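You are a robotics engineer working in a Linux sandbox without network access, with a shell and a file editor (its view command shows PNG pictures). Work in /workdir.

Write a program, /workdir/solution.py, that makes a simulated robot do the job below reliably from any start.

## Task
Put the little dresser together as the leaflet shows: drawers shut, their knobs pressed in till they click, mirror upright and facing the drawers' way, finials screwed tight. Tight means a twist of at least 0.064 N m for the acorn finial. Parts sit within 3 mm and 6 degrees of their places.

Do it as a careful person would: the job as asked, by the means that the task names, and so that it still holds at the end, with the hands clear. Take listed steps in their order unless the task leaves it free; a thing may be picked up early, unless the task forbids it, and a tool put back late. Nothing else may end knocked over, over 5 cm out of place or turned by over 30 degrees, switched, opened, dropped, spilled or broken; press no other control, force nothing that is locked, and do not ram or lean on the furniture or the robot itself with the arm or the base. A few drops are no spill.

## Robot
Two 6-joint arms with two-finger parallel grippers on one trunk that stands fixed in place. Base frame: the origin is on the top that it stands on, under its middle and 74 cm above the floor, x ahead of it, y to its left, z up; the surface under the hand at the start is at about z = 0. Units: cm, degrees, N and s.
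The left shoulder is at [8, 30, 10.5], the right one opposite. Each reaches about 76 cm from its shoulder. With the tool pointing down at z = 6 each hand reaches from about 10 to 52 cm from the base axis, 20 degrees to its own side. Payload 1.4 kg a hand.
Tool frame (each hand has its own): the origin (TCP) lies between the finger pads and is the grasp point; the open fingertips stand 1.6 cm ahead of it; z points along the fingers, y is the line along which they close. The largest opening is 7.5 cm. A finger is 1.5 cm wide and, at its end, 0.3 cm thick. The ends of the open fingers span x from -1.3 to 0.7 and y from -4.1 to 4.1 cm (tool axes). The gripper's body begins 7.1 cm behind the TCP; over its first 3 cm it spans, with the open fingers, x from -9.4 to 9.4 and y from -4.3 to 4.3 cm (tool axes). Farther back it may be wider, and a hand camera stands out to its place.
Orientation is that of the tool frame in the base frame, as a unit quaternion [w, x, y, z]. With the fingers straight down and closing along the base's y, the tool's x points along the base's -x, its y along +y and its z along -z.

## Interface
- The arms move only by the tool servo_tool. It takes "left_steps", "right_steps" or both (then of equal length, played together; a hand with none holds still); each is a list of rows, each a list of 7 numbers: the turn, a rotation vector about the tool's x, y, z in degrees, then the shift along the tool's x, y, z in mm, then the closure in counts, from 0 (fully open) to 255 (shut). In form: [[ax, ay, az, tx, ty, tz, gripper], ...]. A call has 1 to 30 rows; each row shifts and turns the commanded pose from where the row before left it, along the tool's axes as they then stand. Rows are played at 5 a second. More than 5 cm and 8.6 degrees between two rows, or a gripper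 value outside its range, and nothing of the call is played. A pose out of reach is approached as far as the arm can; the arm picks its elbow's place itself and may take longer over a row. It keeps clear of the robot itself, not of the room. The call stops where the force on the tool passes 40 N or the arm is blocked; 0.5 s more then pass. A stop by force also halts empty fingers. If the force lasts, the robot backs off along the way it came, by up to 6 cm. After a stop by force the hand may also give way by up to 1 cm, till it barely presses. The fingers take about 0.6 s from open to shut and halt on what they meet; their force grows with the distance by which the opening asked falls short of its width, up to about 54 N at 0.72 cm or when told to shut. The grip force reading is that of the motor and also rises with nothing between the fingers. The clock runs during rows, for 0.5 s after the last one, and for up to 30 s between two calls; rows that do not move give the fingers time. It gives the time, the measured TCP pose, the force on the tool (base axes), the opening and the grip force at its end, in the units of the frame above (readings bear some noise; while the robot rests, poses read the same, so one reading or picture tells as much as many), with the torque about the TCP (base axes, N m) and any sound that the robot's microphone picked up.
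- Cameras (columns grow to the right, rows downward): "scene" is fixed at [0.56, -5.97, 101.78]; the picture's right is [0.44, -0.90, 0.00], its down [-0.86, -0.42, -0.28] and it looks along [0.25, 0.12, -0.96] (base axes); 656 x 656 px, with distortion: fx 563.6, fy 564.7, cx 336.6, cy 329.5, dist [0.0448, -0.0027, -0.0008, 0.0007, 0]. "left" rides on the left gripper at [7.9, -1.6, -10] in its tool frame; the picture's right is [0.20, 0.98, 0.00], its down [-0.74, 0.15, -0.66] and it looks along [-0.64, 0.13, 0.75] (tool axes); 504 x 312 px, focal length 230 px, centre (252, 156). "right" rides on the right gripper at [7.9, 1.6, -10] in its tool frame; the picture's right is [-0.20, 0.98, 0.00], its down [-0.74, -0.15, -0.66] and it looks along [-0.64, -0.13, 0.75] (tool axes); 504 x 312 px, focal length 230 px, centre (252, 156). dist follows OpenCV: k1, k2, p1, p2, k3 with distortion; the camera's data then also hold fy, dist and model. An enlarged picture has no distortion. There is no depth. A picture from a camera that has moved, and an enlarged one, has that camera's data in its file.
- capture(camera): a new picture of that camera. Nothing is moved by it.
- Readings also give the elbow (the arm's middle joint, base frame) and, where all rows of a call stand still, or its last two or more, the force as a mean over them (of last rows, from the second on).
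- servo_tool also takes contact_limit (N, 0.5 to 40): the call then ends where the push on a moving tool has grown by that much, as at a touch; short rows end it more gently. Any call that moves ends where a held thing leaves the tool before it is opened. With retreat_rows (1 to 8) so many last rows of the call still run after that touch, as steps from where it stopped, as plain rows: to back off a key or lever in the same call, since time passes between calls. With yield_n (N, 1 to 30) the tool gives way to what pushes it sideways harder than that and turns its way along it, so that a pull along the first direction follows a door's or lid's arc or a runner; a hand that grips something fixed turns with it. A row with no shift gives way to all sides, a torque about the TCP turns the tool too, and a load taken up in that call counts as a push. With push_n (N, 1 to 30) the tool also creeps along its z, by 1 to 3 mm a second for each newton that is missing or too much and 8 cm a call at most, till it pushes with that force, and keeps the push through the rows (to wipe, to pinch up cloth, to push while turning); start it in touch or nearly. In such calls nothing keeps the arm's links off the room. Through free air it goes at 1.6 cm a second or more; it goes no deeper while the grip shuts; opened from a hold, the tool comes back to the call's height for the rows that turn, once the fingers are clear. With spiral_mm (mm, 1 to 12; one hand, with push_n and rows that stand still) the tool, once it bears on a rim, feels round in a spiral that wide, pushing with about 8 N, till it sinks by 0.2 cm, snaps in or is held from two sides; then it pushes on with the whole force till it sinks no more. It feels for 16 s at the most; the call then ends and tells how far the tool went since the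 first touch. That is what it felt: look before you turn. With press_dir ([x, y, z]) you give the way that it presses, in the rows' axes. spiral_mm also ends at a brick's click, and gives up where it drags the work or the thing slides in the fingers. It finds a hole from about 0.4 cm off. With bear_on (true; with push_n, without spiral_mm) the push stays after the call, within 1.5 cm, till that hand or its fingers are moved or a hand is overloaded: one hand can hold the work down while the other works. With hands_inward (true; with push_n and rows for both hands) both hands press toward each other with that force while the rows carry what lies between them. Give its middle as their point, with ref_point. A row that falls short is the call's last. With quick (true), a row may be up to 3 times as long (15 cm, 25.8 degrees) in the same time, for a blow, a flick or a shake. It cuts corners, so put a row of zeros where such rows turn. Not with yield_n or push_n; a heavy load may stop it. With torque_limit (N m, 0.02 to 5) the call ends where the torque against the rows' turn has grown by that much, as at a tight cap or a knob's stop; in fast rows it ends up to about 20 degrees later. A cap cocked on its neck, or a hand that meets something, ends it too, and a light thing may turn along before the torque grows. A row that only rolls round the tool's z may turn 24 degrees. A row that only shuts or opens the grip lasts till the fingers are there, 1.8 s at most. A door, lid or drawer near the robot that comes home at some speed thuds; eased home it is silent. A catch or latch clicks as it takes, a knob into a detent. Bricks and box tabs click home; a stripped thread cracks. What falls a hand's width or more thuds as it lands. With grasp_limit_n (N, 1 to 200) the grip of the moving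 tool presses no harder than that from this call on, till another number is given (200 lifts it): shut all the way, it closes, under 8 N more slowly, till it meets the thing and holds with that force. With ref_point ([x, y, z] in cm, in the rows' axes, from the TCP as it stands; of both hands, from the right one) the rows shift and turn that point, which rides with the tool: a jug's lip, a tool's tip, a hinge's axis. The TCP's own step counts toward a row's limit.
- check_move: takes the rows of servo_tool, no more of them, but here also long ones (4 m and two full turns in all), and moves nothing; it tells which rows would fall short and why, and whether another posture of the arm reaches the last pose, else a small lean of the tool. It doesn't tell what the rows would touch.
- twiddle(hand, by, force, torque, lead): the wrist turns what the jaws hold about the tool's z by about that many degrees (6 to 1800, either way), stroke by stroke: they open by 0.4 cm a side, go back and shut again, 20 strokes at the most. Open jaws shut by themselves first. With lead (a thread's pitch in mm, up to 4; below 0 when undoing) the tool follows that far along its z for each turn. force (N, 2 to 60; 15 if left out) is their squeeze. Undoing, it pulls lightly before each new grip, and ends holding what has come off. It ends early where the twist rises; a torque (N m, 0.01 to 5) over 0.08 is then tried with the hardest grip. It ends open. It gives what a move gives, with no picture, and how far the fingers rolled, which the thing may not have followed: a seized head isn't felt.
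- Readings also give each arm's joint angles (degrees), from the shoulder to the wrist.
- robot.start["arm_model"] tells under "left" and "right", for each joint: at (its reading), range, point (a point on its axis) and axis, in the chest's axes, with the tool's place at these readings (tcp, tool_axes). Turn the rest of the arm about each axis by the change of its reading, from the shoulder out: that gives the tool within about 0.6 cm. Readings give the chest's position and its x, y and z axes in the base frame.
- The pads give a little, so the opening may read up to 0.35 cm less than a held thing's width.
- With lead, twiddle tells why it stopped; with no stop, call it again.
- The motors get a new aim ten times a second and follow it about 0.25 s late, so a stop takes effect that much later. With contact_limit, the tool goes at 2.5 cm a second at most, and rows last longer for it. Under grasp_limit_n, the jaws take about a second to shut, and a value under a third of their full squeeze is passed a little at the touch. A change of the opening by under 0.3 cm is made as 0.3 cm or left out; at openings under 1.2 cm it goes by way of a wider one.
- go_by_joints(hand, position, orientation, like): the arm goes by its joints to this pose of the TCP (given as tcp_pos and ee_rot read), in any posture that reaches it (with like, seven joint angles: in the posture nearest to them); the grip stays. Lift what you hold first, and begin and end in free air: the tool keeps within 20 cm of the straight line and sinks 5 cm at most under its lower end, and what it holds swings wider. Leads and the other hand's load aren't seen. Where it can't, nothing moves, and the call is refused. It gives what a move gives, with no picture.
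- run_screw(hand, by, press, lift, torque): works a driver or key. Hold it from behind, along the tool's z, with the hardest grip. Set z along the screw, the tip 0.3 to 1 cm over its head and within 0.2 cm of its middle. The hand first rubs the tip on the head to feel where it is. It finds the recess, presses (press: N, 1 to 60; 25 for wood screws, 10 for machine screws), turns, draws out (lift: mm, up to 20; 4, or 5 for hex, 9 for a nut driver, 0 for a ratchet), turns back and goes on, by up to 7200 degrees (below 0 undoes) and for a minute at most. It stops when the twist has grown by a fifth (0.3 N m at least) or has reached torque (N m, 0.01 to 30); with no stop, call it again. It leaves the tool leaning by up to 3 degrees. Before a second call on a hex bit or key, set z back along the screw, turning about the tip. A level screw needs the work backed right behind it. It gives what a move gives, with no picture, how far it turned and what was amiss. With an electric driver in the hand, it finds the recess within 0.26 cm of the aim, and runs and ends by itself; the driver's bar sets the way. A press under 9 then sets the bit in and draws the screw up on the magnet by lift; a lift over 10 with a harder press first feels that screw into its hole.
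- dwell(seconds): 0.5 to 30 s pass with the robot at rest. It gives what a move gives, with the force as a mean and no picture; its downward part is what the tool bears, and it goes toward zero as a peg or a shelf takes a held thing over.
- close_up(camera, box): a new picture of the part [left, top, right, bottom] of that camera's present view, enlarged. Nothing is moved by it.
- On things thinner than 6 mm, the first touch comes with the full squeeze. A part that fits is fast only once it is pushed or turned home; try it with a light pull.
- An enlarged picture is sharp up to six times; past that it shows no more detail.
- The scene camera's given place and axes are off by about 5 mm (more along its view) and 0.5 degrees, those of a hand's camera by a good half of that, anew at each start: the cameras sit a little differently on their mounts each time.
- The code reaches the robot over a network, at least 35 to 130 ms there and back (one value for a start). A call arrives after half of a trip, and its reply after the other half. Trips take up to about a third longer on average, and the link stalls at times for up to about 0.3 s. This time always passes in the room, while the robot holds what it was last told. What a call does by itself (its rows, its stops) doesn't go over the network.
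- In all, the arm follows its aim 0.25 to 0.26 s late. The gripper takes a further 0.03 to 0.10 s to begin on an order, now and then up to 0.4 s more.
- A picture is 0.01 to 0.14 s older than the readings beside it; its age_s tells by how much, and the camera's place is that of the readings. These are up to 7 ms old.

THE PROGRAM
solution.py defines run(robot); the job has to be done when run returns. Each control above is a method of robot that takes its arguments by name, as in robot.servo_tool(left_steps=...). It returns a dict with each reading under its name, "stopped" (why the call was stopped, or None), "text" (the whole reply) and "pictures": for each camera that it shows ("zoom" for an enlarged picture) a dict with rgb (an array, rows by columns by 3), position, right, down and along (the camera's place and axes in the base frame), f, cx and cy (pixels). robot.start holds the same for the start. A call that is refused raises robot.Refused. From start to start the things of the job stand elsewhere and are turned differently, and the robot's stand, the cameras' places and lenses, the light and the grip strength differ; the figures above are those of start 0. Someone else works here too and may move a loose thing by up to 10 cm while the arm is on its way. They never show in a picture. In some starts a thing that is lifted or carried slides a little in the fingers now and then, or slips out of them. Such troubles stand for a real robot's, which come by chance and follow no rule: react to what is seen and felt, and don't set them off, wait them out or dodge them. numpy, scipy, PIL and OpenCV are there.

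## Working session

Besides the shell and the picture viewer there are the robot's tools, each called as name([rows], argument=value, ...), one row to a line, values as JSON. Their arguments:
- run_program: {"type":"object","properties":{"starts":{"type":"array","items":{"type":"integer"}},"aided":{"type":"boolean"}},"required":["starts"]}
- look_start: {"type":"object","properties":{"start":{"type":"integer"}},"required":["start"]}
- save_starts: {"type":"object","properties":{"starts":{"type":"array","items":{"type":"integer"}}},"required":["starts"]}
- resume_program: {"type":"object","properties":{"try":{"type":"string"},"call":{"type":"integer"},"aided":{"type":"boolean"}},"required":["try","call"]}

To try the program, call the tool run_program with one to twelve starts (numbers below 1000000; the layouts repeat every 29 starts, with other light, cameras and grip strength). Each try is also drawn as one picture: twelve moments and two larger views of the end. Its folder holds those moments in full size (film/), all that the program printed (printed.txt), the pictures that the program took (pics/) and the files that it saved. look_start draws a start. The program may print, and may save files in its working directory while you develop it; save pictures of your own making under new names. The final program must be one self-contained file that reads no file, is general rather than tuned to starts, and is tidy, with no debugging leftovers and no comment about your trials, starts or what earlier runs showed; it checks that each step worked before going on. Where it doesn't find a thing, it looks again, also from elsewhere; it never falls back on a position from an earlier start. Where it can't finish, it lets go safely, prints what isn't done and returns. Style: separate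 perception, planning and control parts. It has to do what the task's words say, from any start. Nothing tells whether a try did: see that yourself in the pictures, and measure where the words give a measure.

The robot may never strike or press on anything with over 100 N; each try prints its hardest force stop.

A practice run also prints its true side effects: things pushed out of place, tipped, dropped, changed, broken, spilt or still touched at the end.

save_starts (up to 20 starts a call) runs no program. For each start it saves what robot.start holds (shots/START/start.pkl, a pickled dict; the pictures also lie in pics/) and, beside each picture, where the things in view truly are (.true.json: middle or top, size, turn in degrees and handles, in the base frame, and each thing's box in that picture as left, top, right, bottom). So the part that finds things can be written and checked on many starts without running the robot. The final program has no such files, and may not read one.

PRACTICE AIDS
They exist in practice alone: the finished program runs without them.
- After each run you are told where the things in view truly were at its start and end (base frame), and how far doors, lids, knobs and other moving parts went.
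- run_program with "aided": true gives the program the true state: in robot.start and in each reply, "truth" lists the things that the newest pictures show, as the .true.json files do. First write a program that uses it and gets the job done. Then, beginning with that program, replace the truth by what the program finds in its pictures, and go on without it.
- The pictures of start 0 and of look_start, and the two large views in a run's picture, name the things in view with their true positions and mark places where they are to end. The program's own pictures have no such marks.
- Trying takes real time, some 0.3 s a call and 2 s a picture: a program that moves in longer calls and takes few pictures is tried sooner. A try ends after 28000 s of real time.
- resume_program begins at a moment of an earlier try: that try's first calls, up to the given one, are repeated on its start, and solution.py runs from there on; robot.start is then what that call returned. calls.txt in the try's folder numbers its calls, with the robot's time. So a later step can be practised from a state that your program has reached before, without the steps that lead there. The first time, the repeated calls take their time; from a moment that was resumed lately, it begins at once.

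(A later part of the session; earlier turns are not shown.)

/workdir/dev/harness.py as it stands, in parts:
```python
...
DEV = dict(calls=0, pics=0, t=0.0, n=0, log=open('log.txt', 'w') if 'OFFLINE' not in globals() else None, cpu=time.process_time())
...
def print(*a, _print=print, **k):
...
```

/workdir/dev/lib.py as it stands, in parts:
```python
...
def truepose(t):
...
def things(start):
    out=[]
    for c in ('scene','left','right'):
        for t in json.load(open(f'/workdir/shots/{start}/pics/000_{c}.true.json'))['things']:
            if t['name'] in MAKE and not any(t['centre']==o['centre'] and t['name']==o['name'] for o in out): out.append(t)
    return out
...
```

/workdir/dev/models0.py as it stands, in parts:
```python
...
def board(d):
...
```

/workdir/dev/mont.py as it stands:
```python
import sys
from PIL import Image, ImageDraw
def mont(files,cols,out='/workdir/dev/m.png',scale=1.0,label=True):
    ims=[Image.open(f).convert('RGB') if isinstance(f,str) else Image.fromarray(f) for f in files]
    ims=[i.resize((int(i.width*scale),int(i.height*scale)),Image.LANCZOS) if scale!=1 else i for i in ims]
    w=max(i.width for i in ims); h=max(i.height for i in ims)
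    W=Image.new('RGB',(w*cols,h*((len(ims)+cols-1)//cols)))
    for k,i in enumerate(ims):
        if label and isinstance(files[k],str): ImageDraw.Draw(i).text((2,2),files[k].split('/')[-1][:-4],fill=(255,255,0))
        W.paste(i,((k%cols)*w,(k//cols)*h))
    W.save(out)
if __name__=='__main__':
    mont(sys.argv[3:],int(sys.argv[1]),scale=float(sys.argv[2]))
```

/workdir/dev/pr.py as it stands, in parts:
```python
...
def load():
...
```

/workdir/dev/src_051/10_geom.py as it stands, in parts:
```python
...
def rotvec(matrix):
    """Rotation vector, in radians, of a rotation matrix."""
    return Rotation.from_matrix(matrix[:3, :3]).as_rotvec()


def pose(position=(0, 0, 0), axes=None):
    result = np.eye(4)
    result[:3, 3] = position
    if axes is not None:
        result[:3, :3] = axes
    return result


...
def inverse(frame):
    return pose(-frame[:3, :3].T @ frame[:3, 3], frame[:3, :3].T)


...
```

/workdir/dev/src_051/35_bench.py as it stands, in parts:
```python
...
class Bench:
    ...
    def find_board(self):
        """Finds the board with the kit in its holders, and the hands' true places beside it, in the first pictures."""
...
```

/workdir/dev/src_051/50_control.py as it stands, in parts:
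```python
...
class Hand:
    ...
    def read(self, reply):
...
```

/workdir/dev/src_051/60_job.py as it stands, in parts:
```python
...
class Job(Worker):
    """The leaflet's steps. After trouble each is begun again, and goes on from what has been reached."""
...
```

```bash
cd /workdir/dev; cat > s16.py <<'EOF'
from lib import *
class R:
    class Refused(Exception): pass
    def __init__(s,st): s.start=pickle.load(open(f'/workdir/shots/{st}/start.pkl','rb'))
for a in sys.argv[1:]:
    if a.endswith('.py'): exec(open(a).read())
E=[]
for st in [int(a) for a in sys.argv[1:] if a.isdigit()]:
    job=DEV['job']=Job(R(st)); B=job.bench; T=things(st)
    tr=[truepose(t) for t in T if 'board' in t['name']]
    if not tr: tr=[truepose(t) for t in things(st%29) if 'board' in t['name']]
    views=B.find_board(); e=(B.board.pose-tr[0])[:3,3]; E.append(np.r_[e,np.degrees(rotvec(B.board.pose@inverse(tr[0])))])
    print(st,e.round(1),*[h.offset.round().astype(int) for h in job.link.hands],end=' | ' if len(E)%2 else '\n',flush=True)
print('\nrms',np.sqrt(np.mean(np.array(E)**2,0)))
EOF
(python3 s16.py $(seq 0 28) > /tmp/a.txt &  python3 s16.py 29 30 31 32 33 34 35 36 37 38 39 40 41 42 43 51 53 80 82 111 $(seq 100 109) > /tmp/b.txt; wait); cat /tmp/a.txt /tmp/b.txt; python3 s15.py 53 82 111 24 -d >/dev/null
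```

```text
0 [-0.8  0.2  0. ] [ 0 -1  2  0  0  2] [ 0 -1  2  1  1  3] | 1 [ 0.4  0.2 -0. ] [ 0  2 -3  2  1 -3] [ 1 -4  2 -3  0 -4]
2 [ 0.  -0.5 -0. ] [-1 -2  2 -3  0 -1] [ 0  0  0  1 -3  0] | 3 [ 0.1 -0.3 -0. ] [ 0  0 -1  1  0  1] [ 0  2 -2  2  0 -5]
4 [ 0.7 -0.6  0. ] [-1  2 -3  2 -1  2] [-1 -1  0 -1  0  3] | 5 [-0.4  0.2  0. ] [ 1 -1  1  0 -1  1] [ 1 -3  2 -2 -2 -4]
6 [ 0.5 -0.7 -0. ] [-1  1 -2  0 -1  1] [ 0  0 -1  0 -2  3] | 7 [ 0.4  0.4 -0. ] [ 1  2 -3  2 -1  2] [ 1  5 -8  6  1  2]
8 [ 0.4 -0.8 -0. ] [-2  0  0  0  1  1] [-1  3 -1  0 -1  3] | 9 [ 0.1  0.3 -0. ] [ 1 -1  1 -1 -1  4] [ 1 -1  0 -1 -1  0]
10 [ 0.1  0.6 -0. ] [ 1  0  0  1  0 -2] [ 1  3 -4  3  0 -1] | 11 [ 0.3 -0.6  0. ] [-2 -1  0  0  1 -1] [-1  1 -1  0  1  4]
12 [ 0.6 -0.4 -0. ] [-1  2 -4  3  0 -2] [ 0  0 -1  0 -1  1] | 13 [ 0.3 -0.   0. ] [ 0 -3  4 -5  1  2] [-1  3 -1  0  0 -3]
14 [-0.2  0.   0. ] [ 0  2 -3  4  0  1] [0 0 0 0 2 3] | 15 [ 0.8 -0.1 -0. ] [ 0  0 -1  0  1  5] [-1  1 -1  0  0 -7]
16 [ 0.1  0.1 -0. ] [ 0 -1  0  0  0  0] [ 0  0 -1  1  1  1] | 17 [-0.1  0.3  0. ] [ 1  0 -1  2 -1 -2] [ 2 -3  3 -3 -2  4]
18 [ 0.7 -0.1 -0. ] [-1  1 -2  1  2 -1] [ 0  0 -1  0 -2 -4] | 19 [-1.9  0.1 -0. ] [-1 -5  6 -1  2  0] [ 1 -2  3  0 -1  0]
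20 [-0.7  0.8 -0. ] [ 1  0  0  3  0 -2] [ 2 -1  1  0 -1  0] | 21 [ 0.1  0.5 -0. ] [ 1  2 -3  3  0 -1] [ 1  1 -1  1 -1  1]
22 [ 0.4 -0.2 -0. ] [ 0 -3  2 -3 -1  1] [-1  3 -3  3  1 -3] | 23 [ 0.5  0.1 -0. ] [ 0  3 -4  4  1  1] [ 0  1 -3  3  2  0]
24 [-1.6  0.7 -0. ] [ 1 -3  4  0 -1 -1] [ 1  4 -4  4 -1 -2] | 25 [ 0.3 -0.2 -0. ] [ 0  1 -2  2 -1 -1] [0 0 0 0 1 0]
26 [-0.6  0.1  0. ] [ 0  0 -1  2  1  4] [ 0 -3  2 -1 -1 -1] | 27 [0.5 0.9 0. ] [ 2 -1  0 -1 -1  0] [ 1  1 -1  0  0 -4]
28 [ 0.9 -1.1 -0. ] [-2  3 -5  3  0  0] [-2  0 -1 -1  0  0] | 
rms [0.65 0.48 0.   0.01 0.01 0.41]
29 [0.3 0.2 0. ] [0 0 0 0 1 3] [ 1  1 -1  1  0  3] | 30 [-0.2 -0.9 -0. ] [-2  1 -1  2  1  0] [-2 -3  4 -4  0 -1]
31 [ 0.4  0.  -0. ] [-1 -2  1 -3  0 -2] [ 1  0  0  0 -2  0] | 32 [-0.4 -0.2 -0. ] [ 0 -2  2  0  0  2] [ 0  2 -3  3 -1 -4]
33 [-0.1  0.1 -0. ] [ 0  0 -1  2 -1  1] [ 1 -1  1 -1  0  2] | 34 [-0.6  0.3  0. ] [ 1 -2  1  0 -1  1] [ 1 -3  3 -1 -1 -4]
35 [ 0.1 -0.5 -0. ] [-1  0 -1  0 -1  0] [ 0 -1  1  0 -2  2] | 36 [ 2.  -0.4 -0. ] [ 0  6 -9  4 -1  2] [-1  3 -6  3  1  3]
37 [ 0.1 -0.1  0. ] [-1 -1  1  0  2  0] [0 2 1 0 0 3] | 38 [ 0.3 -0.6  0. ] [ 0  0 -1  0 -1  5] [-1 -1  1 -1 -1  1]
39 [-0.3 -0.5 -0. ] [-1 -1  1  0 -1 -1] [-1  1 -2  3  0 -1] | 40 [-0.9 -0.3  0. ] [-1 -2  2  0  1 -1] [ 0 -1  1  1  1  3]
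41 [0.3 0.1 0. ] [ 0  1 -3  2  0 -2] [ 1 -1  0  0 -1  1] | 42 [ 0.1 -0.2  0. ] [-1 -4  4 -5  1  2] [-1  2  0  1  0 -3]
43 [ 0.   0.2 -0. ] [ 0  3 -4  5  0  0] [ 0 -1  0  0  2  2] | 51 [0.  0.6 0. ] [ 2 -4  4 -4 -1 -1] [ 0  3 -3  3  1 -4]
53 [-0.7  1.  -0. ] [ 2 -2  2  0 -2 -2] [ 0  2  6  0  1 -3] | 80 [-0.1 -0.4  0. ] [ 0 -4  3 -3 -1  1] [-2  2 -2  3  1 -2]
82 [-0.5 -0.4  0. ] [ 0 -1  1  0 -2  0] [  3   4 -14  13   0  -3] | 111 [-0.2  0.6 -0. ] [ 1  0  0  1 -2 -2] [0 0 0 0 0 0]
100 [ 0.2 -0.4  0. ] [-1 -4  4 -4  2  2] [-1 -1  1 -2  1 -2] | 101 [ 0.3 -0.4 -0. ] [ 0  3 -5  5  0  1] [-1  0 -1  0  2  3]
102 [-0.1 -0.3 -0. ] [ 0 -1  1  0  1  5] [-1 -1  1 -1  0 -6] | 103 [-0.2  0.9 -0. ] [ 1 -1  2 -1  0 -1] [ 1  0 -1  2  1  1]
104 [ 0.1  0.2 -0. ] [ 1  1 -2  2 -2 -2] [ 1 -1  1 -1 -2  3] | 105 [0.2 1.3 0. ] [ 1  0 -1  1  2 -3] [ 2  0 -1  0 -1 -6]
106 [-0.6  1.1 -0. ] [ 1 -2  2  0  2 -1] [ 2  0  0  1 -1 -1] | 107 [0.2 0.9 0. ] [ 1  2 -3  4  1 -2] [ 2  0  0  0 -1 -1]
108 [-0.2 -0.2 -0. ] [ 0  1 -1  3  0  0] [ 1  0 -1  1 -1  3] | 109 [ 0.4 -0.1 -0. ] [ 0 -3  3 -4 -1  1] [-1  4 -4  3  1 -2]

rms [0.51 0.56 0.   0.01 0.   0.38]
```

View /workdir/dev/m.png

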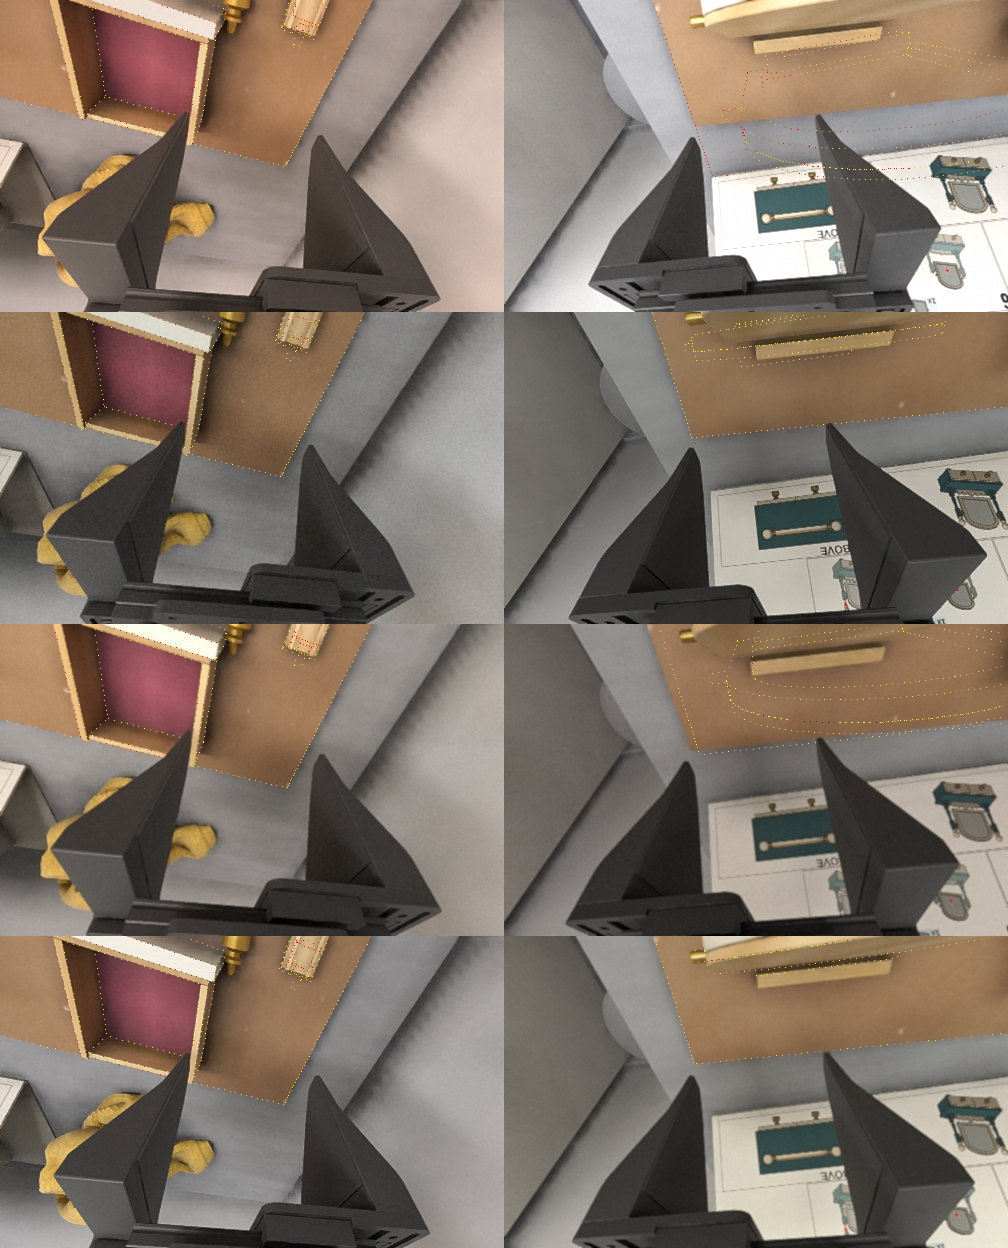

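```bash
cd /workdir; awk '/== mirror upright/{f=1} f' runs/052_start36/log.txt | head -42 | cut -c1-230
```

```text
[1201 2336s] == mirror upright
[1203 2344s]  travel right to [34.83 -3.01 29.02] q [ 57.  -4.  -4. -30. -18. 109.] left [ 0.89 -1.32  0.81 -1.27 -0.85 -0.23] cpu 0.0
[1205 2344s]   measure 2 mirror ev 0.59/569 mv 0.40/2.6 post ev 0.00/0 mv 0.00/0.0 ABSENT post ev 0.00/0 mv 0.00/0.0 ABSENT chest ev 0.00/0 mv 0.00/0.0 ABSENT hands 0.00/0.0 0.79/2.7 cpu 2.0
[1207 2344s]   measure 2 mirror ev 0.59/570 mv 0.02/0.1 post ev 0.00/0 mv 0.00/0.0 ABSENT post ev 0.00/0 mv 0.00/0.0 ABSENT chest ev 0.00/0 mv 0.00/0.0 ABSENT hands 0.00/0.0 0.10/0.2 cpu 1.6
[1207 2344s]  lean -10.5 [([34.9, 5.0, 18.6], 10)]
[1207 2344s]  lean -10.5 [([34.9, 5.0, 18.6], 10)]
[1207 2344s] take mirror left z [-0.13 -0.86 -0.5 ] x [-0.13  0.52 -0.85] depth 0.3 score 6.50
[1208 2350s]   gap left 2.58 None -> 2.6 0.0
[1209 2357s] TRUE mirror [([34.9, 5.0, 18.6], 11)]
[1210 2359s] TRUE mirror [([35.0, 5.0, 18.6], 1)]
[1210 2359s]  travel left to [38.8   7.18 28.26] q [-17.  27. -45.   4. -59. -62.] left [-0.03 -0.57  1.51 -0.68 -0.34 -0.18] cpu 0.1
[1211 2359s] TRUE mirror [([35.0, 5.0, 18.6], 2)]
[1212 2359s] TRUE mirror [([35.0, 5.0, 18.6], 6)]
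[1213 2359s] TRUE mirror [([34.9, 5.0, 18.6], 13)]
[1214 2359s] TRUE mirror [([34.9, 5.0, 18.6], 15)]
[1214 2359s]   measure 4  hands 0.00/0.0 0.01/0.1 cpu 0.3
[1214 2359s]  review che 0.58/368  [] cpu 0.7
[1215 2359s] TRUE mirror [([34.9, 5.0, 18.6], 12)]
[1215 2359s]   measure 1 mirror ev 0.48/95 mv 0.07/0.5 post ev 0.00/0 mv 0.00/0.0 ABSENT post ev 0.00/0 mv 0.00/0.0 ABSENT hands 1.13/1.4 0.00/0.0 cpu 0.3
[1216 2363s] TRUE mirror [([35.0, 4.9, 18.6], 2)]
[1216 2363s]   glide left want [-1.66 -3.81  8.22 -6.74 -0.76  2.09] left [ 0.09 -1.01  0.25  0.33  0.41 -0.16] err [-0.31  0.26  0.43]
[1217 2363s]   measure 1 mirror ev 0.00/0 mv 0.00/0.0 ABSENT post ev 0.00/0 mv 0.00/0.0 ABSENT post ev 0.00/0 mv 0.00/0.0 ABSENT hands 0.00/0.0 0.00/0.0 cpu 0.1
[1218 2366s] TRUE mirror [([35.5, 4.2, 18.7], 17)]
[1218 2366s]   glide left want [ -2.09  -4.57  11.87 -11.13   1.04   3.83] left [-0.64  1.81  0.64 -2.96  2.94 -0.34] err [ 1.38 -0.32 -1.88]
[1219 2367s] TRUE mirror [([39.8, 3.9, 18.9], 52)]
[1219 2367s]   glide left want [-0.64  1.81  0.64 -2.96  2.94 -0.34] left [ 0.48 -0.36 -0.71 -1.12  0.75  0.3 ] err [0.69 0.24 0.5 ]
[1220 2369s] TRUE mirror [([40.2, 4.0, 18.8], 49)]
[1220 2369s]   glide left want [ 0.48 -0.36 -0.71 -1.12  0.75  0.3 ] left [ 0.13 -0.38  0.1   0.12 -0.15  0.32] err [-0.13  0.1   0.23]
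[1221 2371s] TRUE mirror [([34.4, 4.8, 18.6], 21)]
[1221 2371s]   gap left 0 20 -> 0.0 0.0
[1222 2372s] TRUE mirror [([34.0, 4.8, 18.6], 12)]
[1223 2373s] TRUE mirror [([34.1, 4.7, 18.6], 1)]
[1223 2373s]   gap left 2.58 None -> 2.6 0.0
[1224 2376s] TRUE mirror [([34.1, 4.8, 18.6], 10)]
[1224 2376s]   glide left want [  0.     5.51 -18.12  12.61  -0.    -0.  ] left [-0.14 -1.17  1.81  0.01 -0.12 -0.07] err [-0.59  0.09 -0.03]
[1225 2381s] TRUE mirror [([34.1, 5.0, 18.6], 6)]
[1225 2381s]  travel left to [31.8  16.62 34.44] q [ -45.  -19.   -7.  -13.   16. -112.] left [-0.39  0.62 -1.62 -0.21 -0.63  1.01] cpu 0.0
[1226 2381s]   measure 1 mirror ev 0.00/0 mv 0.00/0.0 ABSENT hands 0.21/0.3 0.00/0.0 cpu 0.3
[1226 2381s]  find mirror True 0.60 [34.51  8.35  1.19] cpu 0.5
[1226 2381s] TROUBLE mirror upright: the fingers missed the mirror < set_upright take close_on
[1234 2384s]   measure 4  hands 0.08/0.1 0.05/0.1 cpu 0.4
[1234 2384s]  review che 0.53/617 mir 0.46/177  [] cpu 1.1
```

```bash
cd /workdir; cat src/45_planner.py
```

```text
LIFT = 3.2
REST = np.array([0.0, -28.0, 22.0, -24.0, 0.0, 0.0])

# The table, the arms' foot plates and the wall in the base frame; what stands behind the board in its frame.
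FURNITURE = np.vstack([MAST, [((-30, -90, -9), (110, 90, 0)), ((1, 20, 0), (9.5, 40, 0.5)), ((1, -40, 0), (9.5, -20, 0.5)),
                              ((-30, 44.5, 0), (110, 90, 90))]])
BACKDROP = np.array([((-50, 15.8, 0), (-10, 40, 11.5))]
                    + [((-12, 15.8 + step, 0), (48, 40, 2.67 * (step + 1))) for step in range(10)], float)
# The room in which the hung mirror's lower half swings, in the chest's frame.
MIRROR_SWING = np.array([((-6.7, -0.3, CHEST_TOP), (6.7, 4.5, 14.0)), ((-6.7, 0.6, 14.0), (6.7, 3.6, 17.0))])


class Choice:
    """A hand, a grip, and the part's poses when it is taken and when it is let go."""

    def __init__(self, score, hand, grip, start, end):
        self.score, self.hand, self.grip, self.start, self.end = score, hand, grip, start, end


def best_of(choices):
    return max(choices, key=lambda choice: choice.score, default=None)


class Planner:
    """Chooses grips, viewpoints and routes among the things on the bench."""

    SPARE = 1.4

    def __init__(self, bench):
        self.bench, self.hands, self.failures = bench, bench.link.hands, []

    def failed(self, hand, tools):
        """How often things have gone wrong for a hand at about each of some poses of its tool."""
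        return sum((np.linalg.norm(tools[..., :3, 3] - tool[:3, 3], axis=-1) < 2)
                   & (np.sum(tools[..., :3, :3] * tool[:3, :3], (-1, -2)) > 1 + 2 * np.cos(np.radians(14)))
                   for other, tool in self.failures if other is hand)

    def obstacles(self, without=()):
        bench, held = self.bench, [hand.load for hand in self.hands]
        found = [(np.eye(4), FURNITURE), (bench.board.pose, BACKDROP)]
        if not bench.chest.known:
            found.append((bench.board.pose, np.array([((-18, -17, 0), (18, 15, 9.5))], float)))
        if bench.mirror.parent is bench.chest and bench.mirror not in without:
            found.append((bench.chest.pose, MIRROR_SWING))
        return found + [(part.pose, part.kind.boxes) for part in bench.known() if part not in without and part not in held]

    def room(self, hand, gap=None, without=(), touchable=(), alone=False):
        """The room for a hand as it is now. With alone, it is empty and the other arm is taken to be at rest."""
        resting = hand.other.body.guarded(REST[None], 4.0)[0]
        others, guarded = (resting, resting) if alone else (hand.other.bulk(), hand.other.as_read())
        load = None if alone or not hand.load else moved_beads(hand.load.local[None], hand.load.kind.beads)[0]
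        return Room(hand.body, self.obstacles(tuple(without) + tuple(touchable)), others, hand.gap if gap is None else gap,
                    load, [(part.pose, part.kind.boxes) for part in touchable], hand.offsets, guarded)

    def rate(self, hand, part, grips, frames, present=False, ample=0.6, least=3.0):
        """How well each grip suits each of some poses of the part; below zero, not at all.

        Present, it lies there now. Ample is the gap wished for, least the slack needed; below zero, the tool may lean."""
        tools = np.array(frames)[None] @ np.array([grip.tool for grip in grips]).reshape(-1, 1, 4, 4)
        slack = hand.slack(tools)
        widths = np.broadcast_to(np.array([grip.width for grip in grips])[:, None], slack.shape)
        scores = np.full(slack.shape, -99.0)
        for width in np.unique(widths):
            chosen = (widths == width) & (slack > least) & (tools[..., 2, 2] < 0.1)
            if chosen.any():
                room = self.room(hand, width + self.SPARE, alone=True, without=[part] * (not present or part.kind.turned))
                gaps = room.clearance(hand.reach(tools[chosen]))
                if present:
                    fingers = moved_beads(tools[chosen], finger_beads(width - PAD_GIVE))
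                    gaps = np.minimum(gaps, box_gaps(fingers, self.obstacles([part])))
                scores[chosen] = np.where(gaps > ample / 10, 3 + 0.6 * np.minimum(gaps / ample, 1) + np.minimum(slack[chosen], 15) / 30, -99)
        far = np.linalg.norm(tools[..., :2, 3] - hand.kinematics.points[0, :2], axis=-1)
        scores -= part.kind.turned * tools[..., 2, 1] ** 2 + 0.15 * (1 + tools[..., 2, 2]) + far / 60
        return scores - 1.4 * self.failed(hand, tools)

    @staticmethod
    def spun(part, frame, lying):
        """The poses that are as good as a given one. A turned part that lies is taken from its sides."""
        if not part.kind.turned:
            return [frame]
        if not lying or abs(frame[2, 2]) > 0.9:
            return [frame @ turn(EZ, spin) for spin in range(0, 360, 15)]
        level = np.degrees(np.arctan2(frame[2, 1], frame[2, 0]))
        return [frame @ turn(EZ, level + half + lean) for half in (0, 180) for lean in (0, -15, 15, -30, 30)]

    def takings(self, hand, part, grips, start=None):
        """Those grips with which a hand can take and lift a part where it lies, or at a start; with their scores and poses."""
        starts = self.spun(part, part.pose if start is None else start, True)
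        scores = self.rate(hand, part, grips, starts, start is None)
        usable = np.flatnonzero(scores.max(1) > 0)
        lifted = self.rate(hand, part, [grips[i] for i in usable], shift(z=LIFT + 0.6) @ starts, ample=1.6, least=-2.0)
        return {grips[i]: (row.max(), starts[row.argmax()]) for i, row in zip(usable, np.minimum(scores[usable], lifted)) if row.max() > 0}

    def endings(self, hand, part, grips, ends, setting_down=False):
        """Each of the grips that suits all of some poses of a part, with its score and the last of those poses."""
        variants = [self.spun(part, end, setting_down) for end in ends]
        least = 7.0 if part.kind is FINIAL and not setting_down else 3.0
        total = np.min([self.rate(hand, part, grips, frames, least=least) for frames in variants], 0)
        return [(grips[index], total[index, variant], variants[-1][variant]) for index, variant in zip(*np.nonzero(total > 0))]

    @staticmethod
    def paired(hand, takings, endings, liking=None):
        """Choices that join a taking with an ending. Liking rates the tool's last pose; far below zero, it rules it out."""
        choices = [Choice(score + takings[grip][0] - grip.cost + (liking(end @ grip.tool) if liking else 0), hand, grip, takings[grip][1], end)
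                   for grip, score, end in endings if grip in takings]
        return [choice for choice in choices if choice.score > -9]

    def choose(self, part, ends, hands, liking=None):
        """The best way to take a part from where it lies through other poses, if any, with one grip; or None."""
        choices = []
        for hand in hands:
            takings = self.takings(hand, part, part.kind.grips)
            endings = self.endings(hand, part, list(takings), ends) if ends else [(grip, *found) for grip, found in takings.items()]
            choices += self.paired(hand, takings, endings, liking)
        return best_of(choices)

    def pick_corner(self, hand, seat):
        """Lets that corner of a held part lead which suits the arm best."""
        def ease(lean):
            seat.lean = lean
            tool = seat.tool(seat.depth + 0.6, 1, 1)
            return hand.slack(tool) + 5 * min(room.clearance(hand.kinematics.solve(tool))[0], 1)

        room = self.room(hand, alone=True)
        seat.lean = max([seat.lean * (a, b, 1) for a in (1, -1) for b in (1, -1)], key=ease)

    def go_on(self, hand, ends, liking=None, setting_down=False):
        """The best way for a hand to bring its load through some poses with the grip that it has; or None."""
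        grip = copy.copy(hand.load.kind.grips[0])
        grip.tool, grip.width = inverse(hand.load.local), hand.gap + 0.1
        return best_of(self.paired(hand, {grip: (0, None)}, self.endings(hand, hand.load, [grip], ends, setting_down), liking))

    def drop_off(self, hand):
        """Where a hand can set its load down with the grip that it has; or None."""
        for places in self.places(hand.load):
            choice = best_of(filter(None, (self.go_on(hand, [shift(z=3) @ place, place], None, True) for place in places)))
            if choice:
                return choice.end
        return None

    def swing(self, hand, finial, gap):
        """The widest clockwise swing of a hand about a finial, as poses of the tool about the middle of its head."""
        room, head, best = self.room(hand, gap, without=[finial], alone=True), apply(finial.pose, finial.kind.head), []
        for tilt in (45, 52, 60):
            poses = np.array([turn(EZ, -spin) @ Grip(np.zeros(3), EY, -tilt, 1.0, 0, 0).tool for spin in range(0, 360, 5)])
            joints = hand.kinematics.solve(pose(head) @ poses)
            free = (hand.slack(pose(head) @ poses) > 7) & (np.abs(joints[:, 4]) < 70)
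            free[free] = room.clearance(joints[free]) > 0.3
            for start in np.flatnonzero(free & ~np.roll(free, 1)):
                best = max(best, list(np.roll(poses, -start, 0)[:np.argmin(np.roll(free, -start))]), key=len)
        return best

    def places(self, part, zones=()):
        """Lists of poses in which a part can be set down outside some zones: in its holders, then on each open spot."""
        bench, kind = self.bench, part.kind
        others = [(other.pose, other.kind.boxes) for other in bench.known() if other not in (part, bench.board)]
        spots = sorted(itertools.product((0, -6, 6, -13, 13, -20, 20, -27, 27, -33, 33), (-12.5, -7, -1, 5, 11)),
                       key=lambda spot: abs(spot[0]) + 0.6 * spot[1])
        groups = [([home for other, home, *_ in KIT if other is kind and kind is not POST], 0.5, others)]
        groups += [([shift(x, y, BOARD_TOP) @ attitude for attitude in kind.headings(45)], 2.4,
                    others + [(bench.board.pose, BOARD.boxes[1:])]) for x, y in spots]
        for homes, margin, obstacles in groups:
            frames = bench.board.pose @ np.reshape(homes, (-1, 4, 4))
            spheres = moved_beads(frames, kind.beads)
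            free = (box_gaps(spheres, obstacles) > margin) & (box_gaps(spheres, zones) > 0) & bench.support(spheres[..., :3]).all(1)
            yield [frame for frame in frames[free] if np.max(distance(frame, part.pose) / np.array([1, 20])) > 1]

    def station(self, part, ends=None, hands=(), liking=None, zones=()):
        """How to move a part to a place outside some zones, from which one of some hands can bring it to its ends; or None."""
        kind = part.kind
        here = {hand: self.takings(hand, part, kind.grips + kind.rough_grips) for hand in self.hands}
        there = {hand: self.endings(hand, part, kind.grips, ends) for hand in hands}
        for places in self.places(part, zones) if any(here.values()) else []:
            choices = []
            for place in places:
                first = best_of(choice for hand, takings in here.items() for choice in self.paired(
                    hand, takings, self.endings(hand, part, list(takings), [shift(z=3) @ place, place], True)))
                second = first and best_of(choice for hand, endings in there.items() for choice in self.paired(
                    hand, self.takings(hand, part, list({ending[0]: 0 for ending in endings}), place), endings, liking))
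                if second or first and not hands:
                    first.score += second.score if second else 0
                    choices.append(first)
            if choices:
                return best_of(choices)
        return None

    def sweep(self, part):
        """A hand, and two poses of its shut fingers that push a lying finial to where it is easier to take; or None."""
        turns = np.array([tool_at((0, 0, 0), heading, tilt) @ turn(EZ, roll) @ pose(-FINGERTIP)
                          for heading in range(0, 360, 20) for tilt in range(0, 41, 10) for roll in range(0, 360, 30)])
        best = (0, None)
        for hand, way in itertools.product(self.hands, [turn(EZ, yaw)[:3, 0] for yaw in range(0, 360, 30)]):
            track = np.c_[part.middle + np.outer(np.arange(1, 6), way), np.full(5, 0.9)]
            places = [part.middle + along * way - 0.45 * EZ for along in (-2.8, -0.8, 1.2, 3.2)]
            tools = np.array([pose(place) @ turns for place in places + [places[0] + 2 * EZ, places[2] + 2 * EZ]])
            tools, room = tools[:, hand.slack(tools).min(0) > 4], self.room(hand, 0.0, without=[part], alone=True)
            if tools.size and box_gaps(track[None], room.obstacles)[0] > 0 and bead_gaps(track, hand.spheres()[0][:2]) > 0:
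                gaps = np.array([room.clearance(joints) for joints in hand.kinematics.solve(tools)])
                scores = (gaps.min(0) > 0.15) * (1 + gaps[4:].min(0))
                if scores.max() > 0:
                    grips = sum(len(self.takings(taker, part, part.kind.grips, pose(5 * way) @ part.pose)) for taker in self.hands)
                    best = max(best, (scores.max() + np.log1p(grips), (hand, tools[[0, 3], scores.argmax()])), key=lambda entry: entry[0])
        return best[1]

    def vantage(self, hand, points, spheres=np.zeros((2, 0, 4)), **wishes):
        """A posture, clear of some spheres, from which a hand's camera sees some points; or None."""
        target, kinematics = np.mean(points, 0), hand.kinematics
        bearing = np.degrees(np.arctan2(*(target - kinematics.points[0])[1::-1]))
        turns = np.array([turn(EZ, bearing + heading) @ turn(EX, lean) @ tool_at((0, 0, 0), 0, tilt)
                          for heading in range(-120, 121, 15) for lean in (-30, 0, 30) for tilt in range(-30, 61, 15)])
        spots = apply(hand.camera.local, [far * unit((right, down, 1)) for far in (18, 22, 27, 34)
                                          for right in (-0.5, 0, 0.5) for down in (-0.38, -0.15)])
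        tools = np.repeat(turns, len(spots), 0)
        tools[:, :3, 3] = target - np.einsum('nab,mb->nma', turns[:, :3, :3], spots).reshape(-1, 3)
        joints = np.vstack([hand.posture, kinematics.solve(tools)])
        moves = np.abs(joints - hand.posture).max(1)
        scores = np.where(joints[:, 2] > -45, 0.15 * (moves < 0.1) - moves / 300, np.nan)
        room = self.room(hand)
        room.reserve(*spheres)
        return self._best_view(hand, room, joints, scores, points, spheres[0], **wishes)

    def brace(self, hand, seat, spheres, force, blind=2.0, across=None):
        """A posture in which a hand's shut fingers bear on the chest's top and its camera sees a seat.

        For a seat in the front, the fingers stand behind it, so that a push there cannot turn the chest."""
        chest, frontal = self.bench.chest, abs(seat.way_in[2]) < 0.5
        line = apply(inverse(chest.pose), seat.entry)[0] * frontal
        spots = [(line + aside, y, CHEST_TOP) for aside in (0, -2.5, 2.5, -5, 5, -8, 8, -10, 10) for y in (-3.5, -1.5, 0.3, 3.4, 4.5)
                 if abs(line + aside) < (10.5 if y < -1 or y > 4 else 6) and (frontal or y < -1)]
        turns = [turn(EZ, heading) @ turn(EX, lean) @ tool_at((0, 0, 0), 0, tilt) for heading in range(0, 360, 15)
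                 for lean in range(-30, 31, 10) for tilt in range(-30, 31, 10)]
        tools = np.array([chest.pose @ pose(spot) @ turned @ pose(-FINGERTIP) for spot in spots for turned in turns])
        joints = hand.kinematics.solve(tools)
        scores = -0.3 * frontal * np.repeat(np.abs(np.array(spots)[:, 0] - line), len(turns)) - 4 * (1 + tools[:, 2, 2])
        scores -= 1.4 * self.failed(hand, tools)
        scores[hand.slack(tools) < 9] = np.nan
        room = self.room(hand, 0.0, touchable=[chest])
        room.force, toward = -force * EZ, seat.way_in if frontal else None
        room.reserve(*spheres)
        found = (self._best_view(hand, room, joints, scores, seat.landmarks(), spheres[0], across, toward, blind, margin)
                 for margin in (1.6, 1.0, 0.5))
        return next((posture for posture in found if posture is not None), None)

    def _best_view(self, hand, room, joints, scores, points, spheres, across=None, toward=None, blind=9.0, margin=1.6):
        """Of some postures with their scores, the free one with the best view of some points, past some spheres.

        The view is better near, at right angles to the directions across and along toward. Blind is the cost of none at all."""
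        points, kinematics = np.asarray(points), hand.kinematics
        usable = (kinematics.slack(joints) > 3) & (joints[:, 1] > -35) & np.isfinite(scores)
        usable[usable] = room.roughly(joints[usable]) > margin + 0.2
        joints, scores = joints[usable], scores[usable]
        tools = kinematics.forward(joints)
        cameras = tools @ hand.camera.local
        rays = points.mean(0) - cameras[:, :3, 3]
        far, rays = np.linalg.norm(rays, axis=1), unit(rays)
        right, down, ahead = np.einsum('nab,nma->bnm', cameras[:, :3, :3], points - cameras[:, None, :3, 3])
        outside = (np.abs(right) > 0.8 * ahead) | (np.abs(down + 0.2 * ahead) > 0.36 * ahead)
        scores = scores - far / 14 - blind * outside.mean(1) - 2 * (np.abs(joints[:, 0]) > 100)
        scores -= 0 if across is None else 1.5 * np.sum((rays @ unit(np.atleast_2d(across)).T) ** 2, 1)
        scores += 0 if toward is None else 1.5 * rays @ unit(toward)
        order, best = np.argsort(-scores)[:1500], (-np.inf, None)
        screens, fingers = np.vstack([*hand.other.spheres(), spheres]), finger_beads(room.gap)
        for batch in np.array_split(order, len(order) // 80 + 1):
            if len(batch) and scores[batch[0]] > best[0]:
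                for index in batch[room.clearance(joints[batch]) > margin][::2]:
                    if scores[index] > best[0]:
                        hiding = np.vstack([screens, moved_beads(tools[index, None], fingers)[0]])
                        best = max(best, (scores[index] + 2.5 * (self._seen(cameras[index, :3, 3], points, hiding) - 1), index))
        return None if best[1] is None else joints[best[1]]

    def _seen(self, eye, points, screens):
        """The share of the points that nothing hides from an eye."""
        far, rays = np.linalg.norm(points - eye, axis=1), unit(points - eye)
        standing = [part for part in self.bench.known() if part not in [hand.load for hand in self.hands]]
        return np.mean(np.minimum(cast(standing, eye, rays)[0] + 0.5, screened(screens, eye, rays)) > far)

    def work_zones(self, route):
        """The room that the chest sweeps along a route, and that the hands need round it at the end."""
        frames = [self.bench.chest.pose] + route
        return [(frame, np.array([((-12.3, -6.6, -1), (12.3, 6.6, 9))])) for frame in frames[::2]] + [
            (frames[-1], np.array([((-14.5, -17.5, -1), (14.5, 8.5, 9))]))]

    def chest_route(self):
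        """Poses that lead the chest, clear of the kit, to where both arms can work on it; none if it is there."""
        bench, board = self.bench, self.bench.board.pose
        local = inverse(board) @ bench.chest.pose
        now = np.r_[local[:2, 3], yaw_of(local)]
        ahead = float(np.clip(apply(inverse(board), (35, board[1, 3], 0))[1], -3, 7))
        outline = np.array([(x, y, 1.5, 0) for x in np.linspace(-11.4, 11.4, 17) for y in np.linspace(-5.7, 5.7, 9)
                            if abs(x) > 11 or abs(y) > 5.5])
        obstacles = [(part.pose, part.kind.boxes) for part in bench.known() if bench.board in part.chain()]

        def frames(states):
            return np.array([board @ flat(x, y, BOARD_TOP, yaw) for x, y, yaw in states])

        def leg(a, b):
            return list(np.linspace(a, b, int(max(norm(b[:2] - a[:2]) / 0.7, abs(b[2] - a[2]) / 4)) + 2)[1:])

        def cramped(states):
            return 10 * np.sum(1.2 - box_gaps(moved_beads(frames(states), outline), obstacles, 1.2))

        def unhandy(state):
            return 0.3 * abs(state[0]) + cramped([state])

        goal = min((np.array([x, ahead, 0.0]) for x in (0, -1, -2, -3)), key=unhandy)
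        if abs(now[2]) < 6 and abs(now[0] - goal[0]) < 2 and -0.8 < now[1] - goal[1] < 2 and unhandy(now) < unhandy(goal) + 1.5:
            return []
        routes = []
        for yaw in {0.0, 360.0 * np.sign(now[2]) * (abs(now[2]) > 140)}:
            for x, y in itertools.product((-3, -1.5, 0, 1.5), (-3, 0, 3)):
                for share in (0.0, 0.4):
                    marks = [now, np.r_[x, y, now[2] + share * (yaw - now[2]) / 2], np.r_[x, y, yaw - share * (yaw - now[2]) / 2],
                             np.r_[goal[:2], yaw]]
                    routes.append(sum((leg(a, b) for a, b in zip(marks, marks[1:])), []))
            routes.append(leg(now, np.r_[goal[:2], yaw]))
        return list(frames(min(routes, key=lambda states: len(states) + 2 * cramped(states[::2]))))

    def drag(self, route):
        """The hand and grip that can lead the chest farthest along a route, with the poses that it reaches."""
        chest, best = self.bench.chest, (0, None)
        grips = [grip for grip in chest.kind.grips if grip.tool[2, 2] < -0.999 and grip.tool[2, 3] > 9.3]
        for hand, grip in itertools.product(self.hands, grips):
            tools = np.array([chest.pose] + route) @ grip.tool
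            gaps = self.room(hand, grip.width + self.SPARE, without=[chest], alone=True).clearance(hand.kinematics.solve(tools))
            slack = hand.slack(tools)
            count = int(np.argmin(np.r_[(gaps > 1.0) & (slack > 5), False])) - 1
            score = count + min(gaps[:count + 1].min(initial=9), 3) / 6 + min(slack[:count + 1].min(initial=40), 40) / 80
            if count > 0 and score > best[0]:
                best = score, Choice(score, hand, grip, chest.pose, route[:count])
        return best[1]
```

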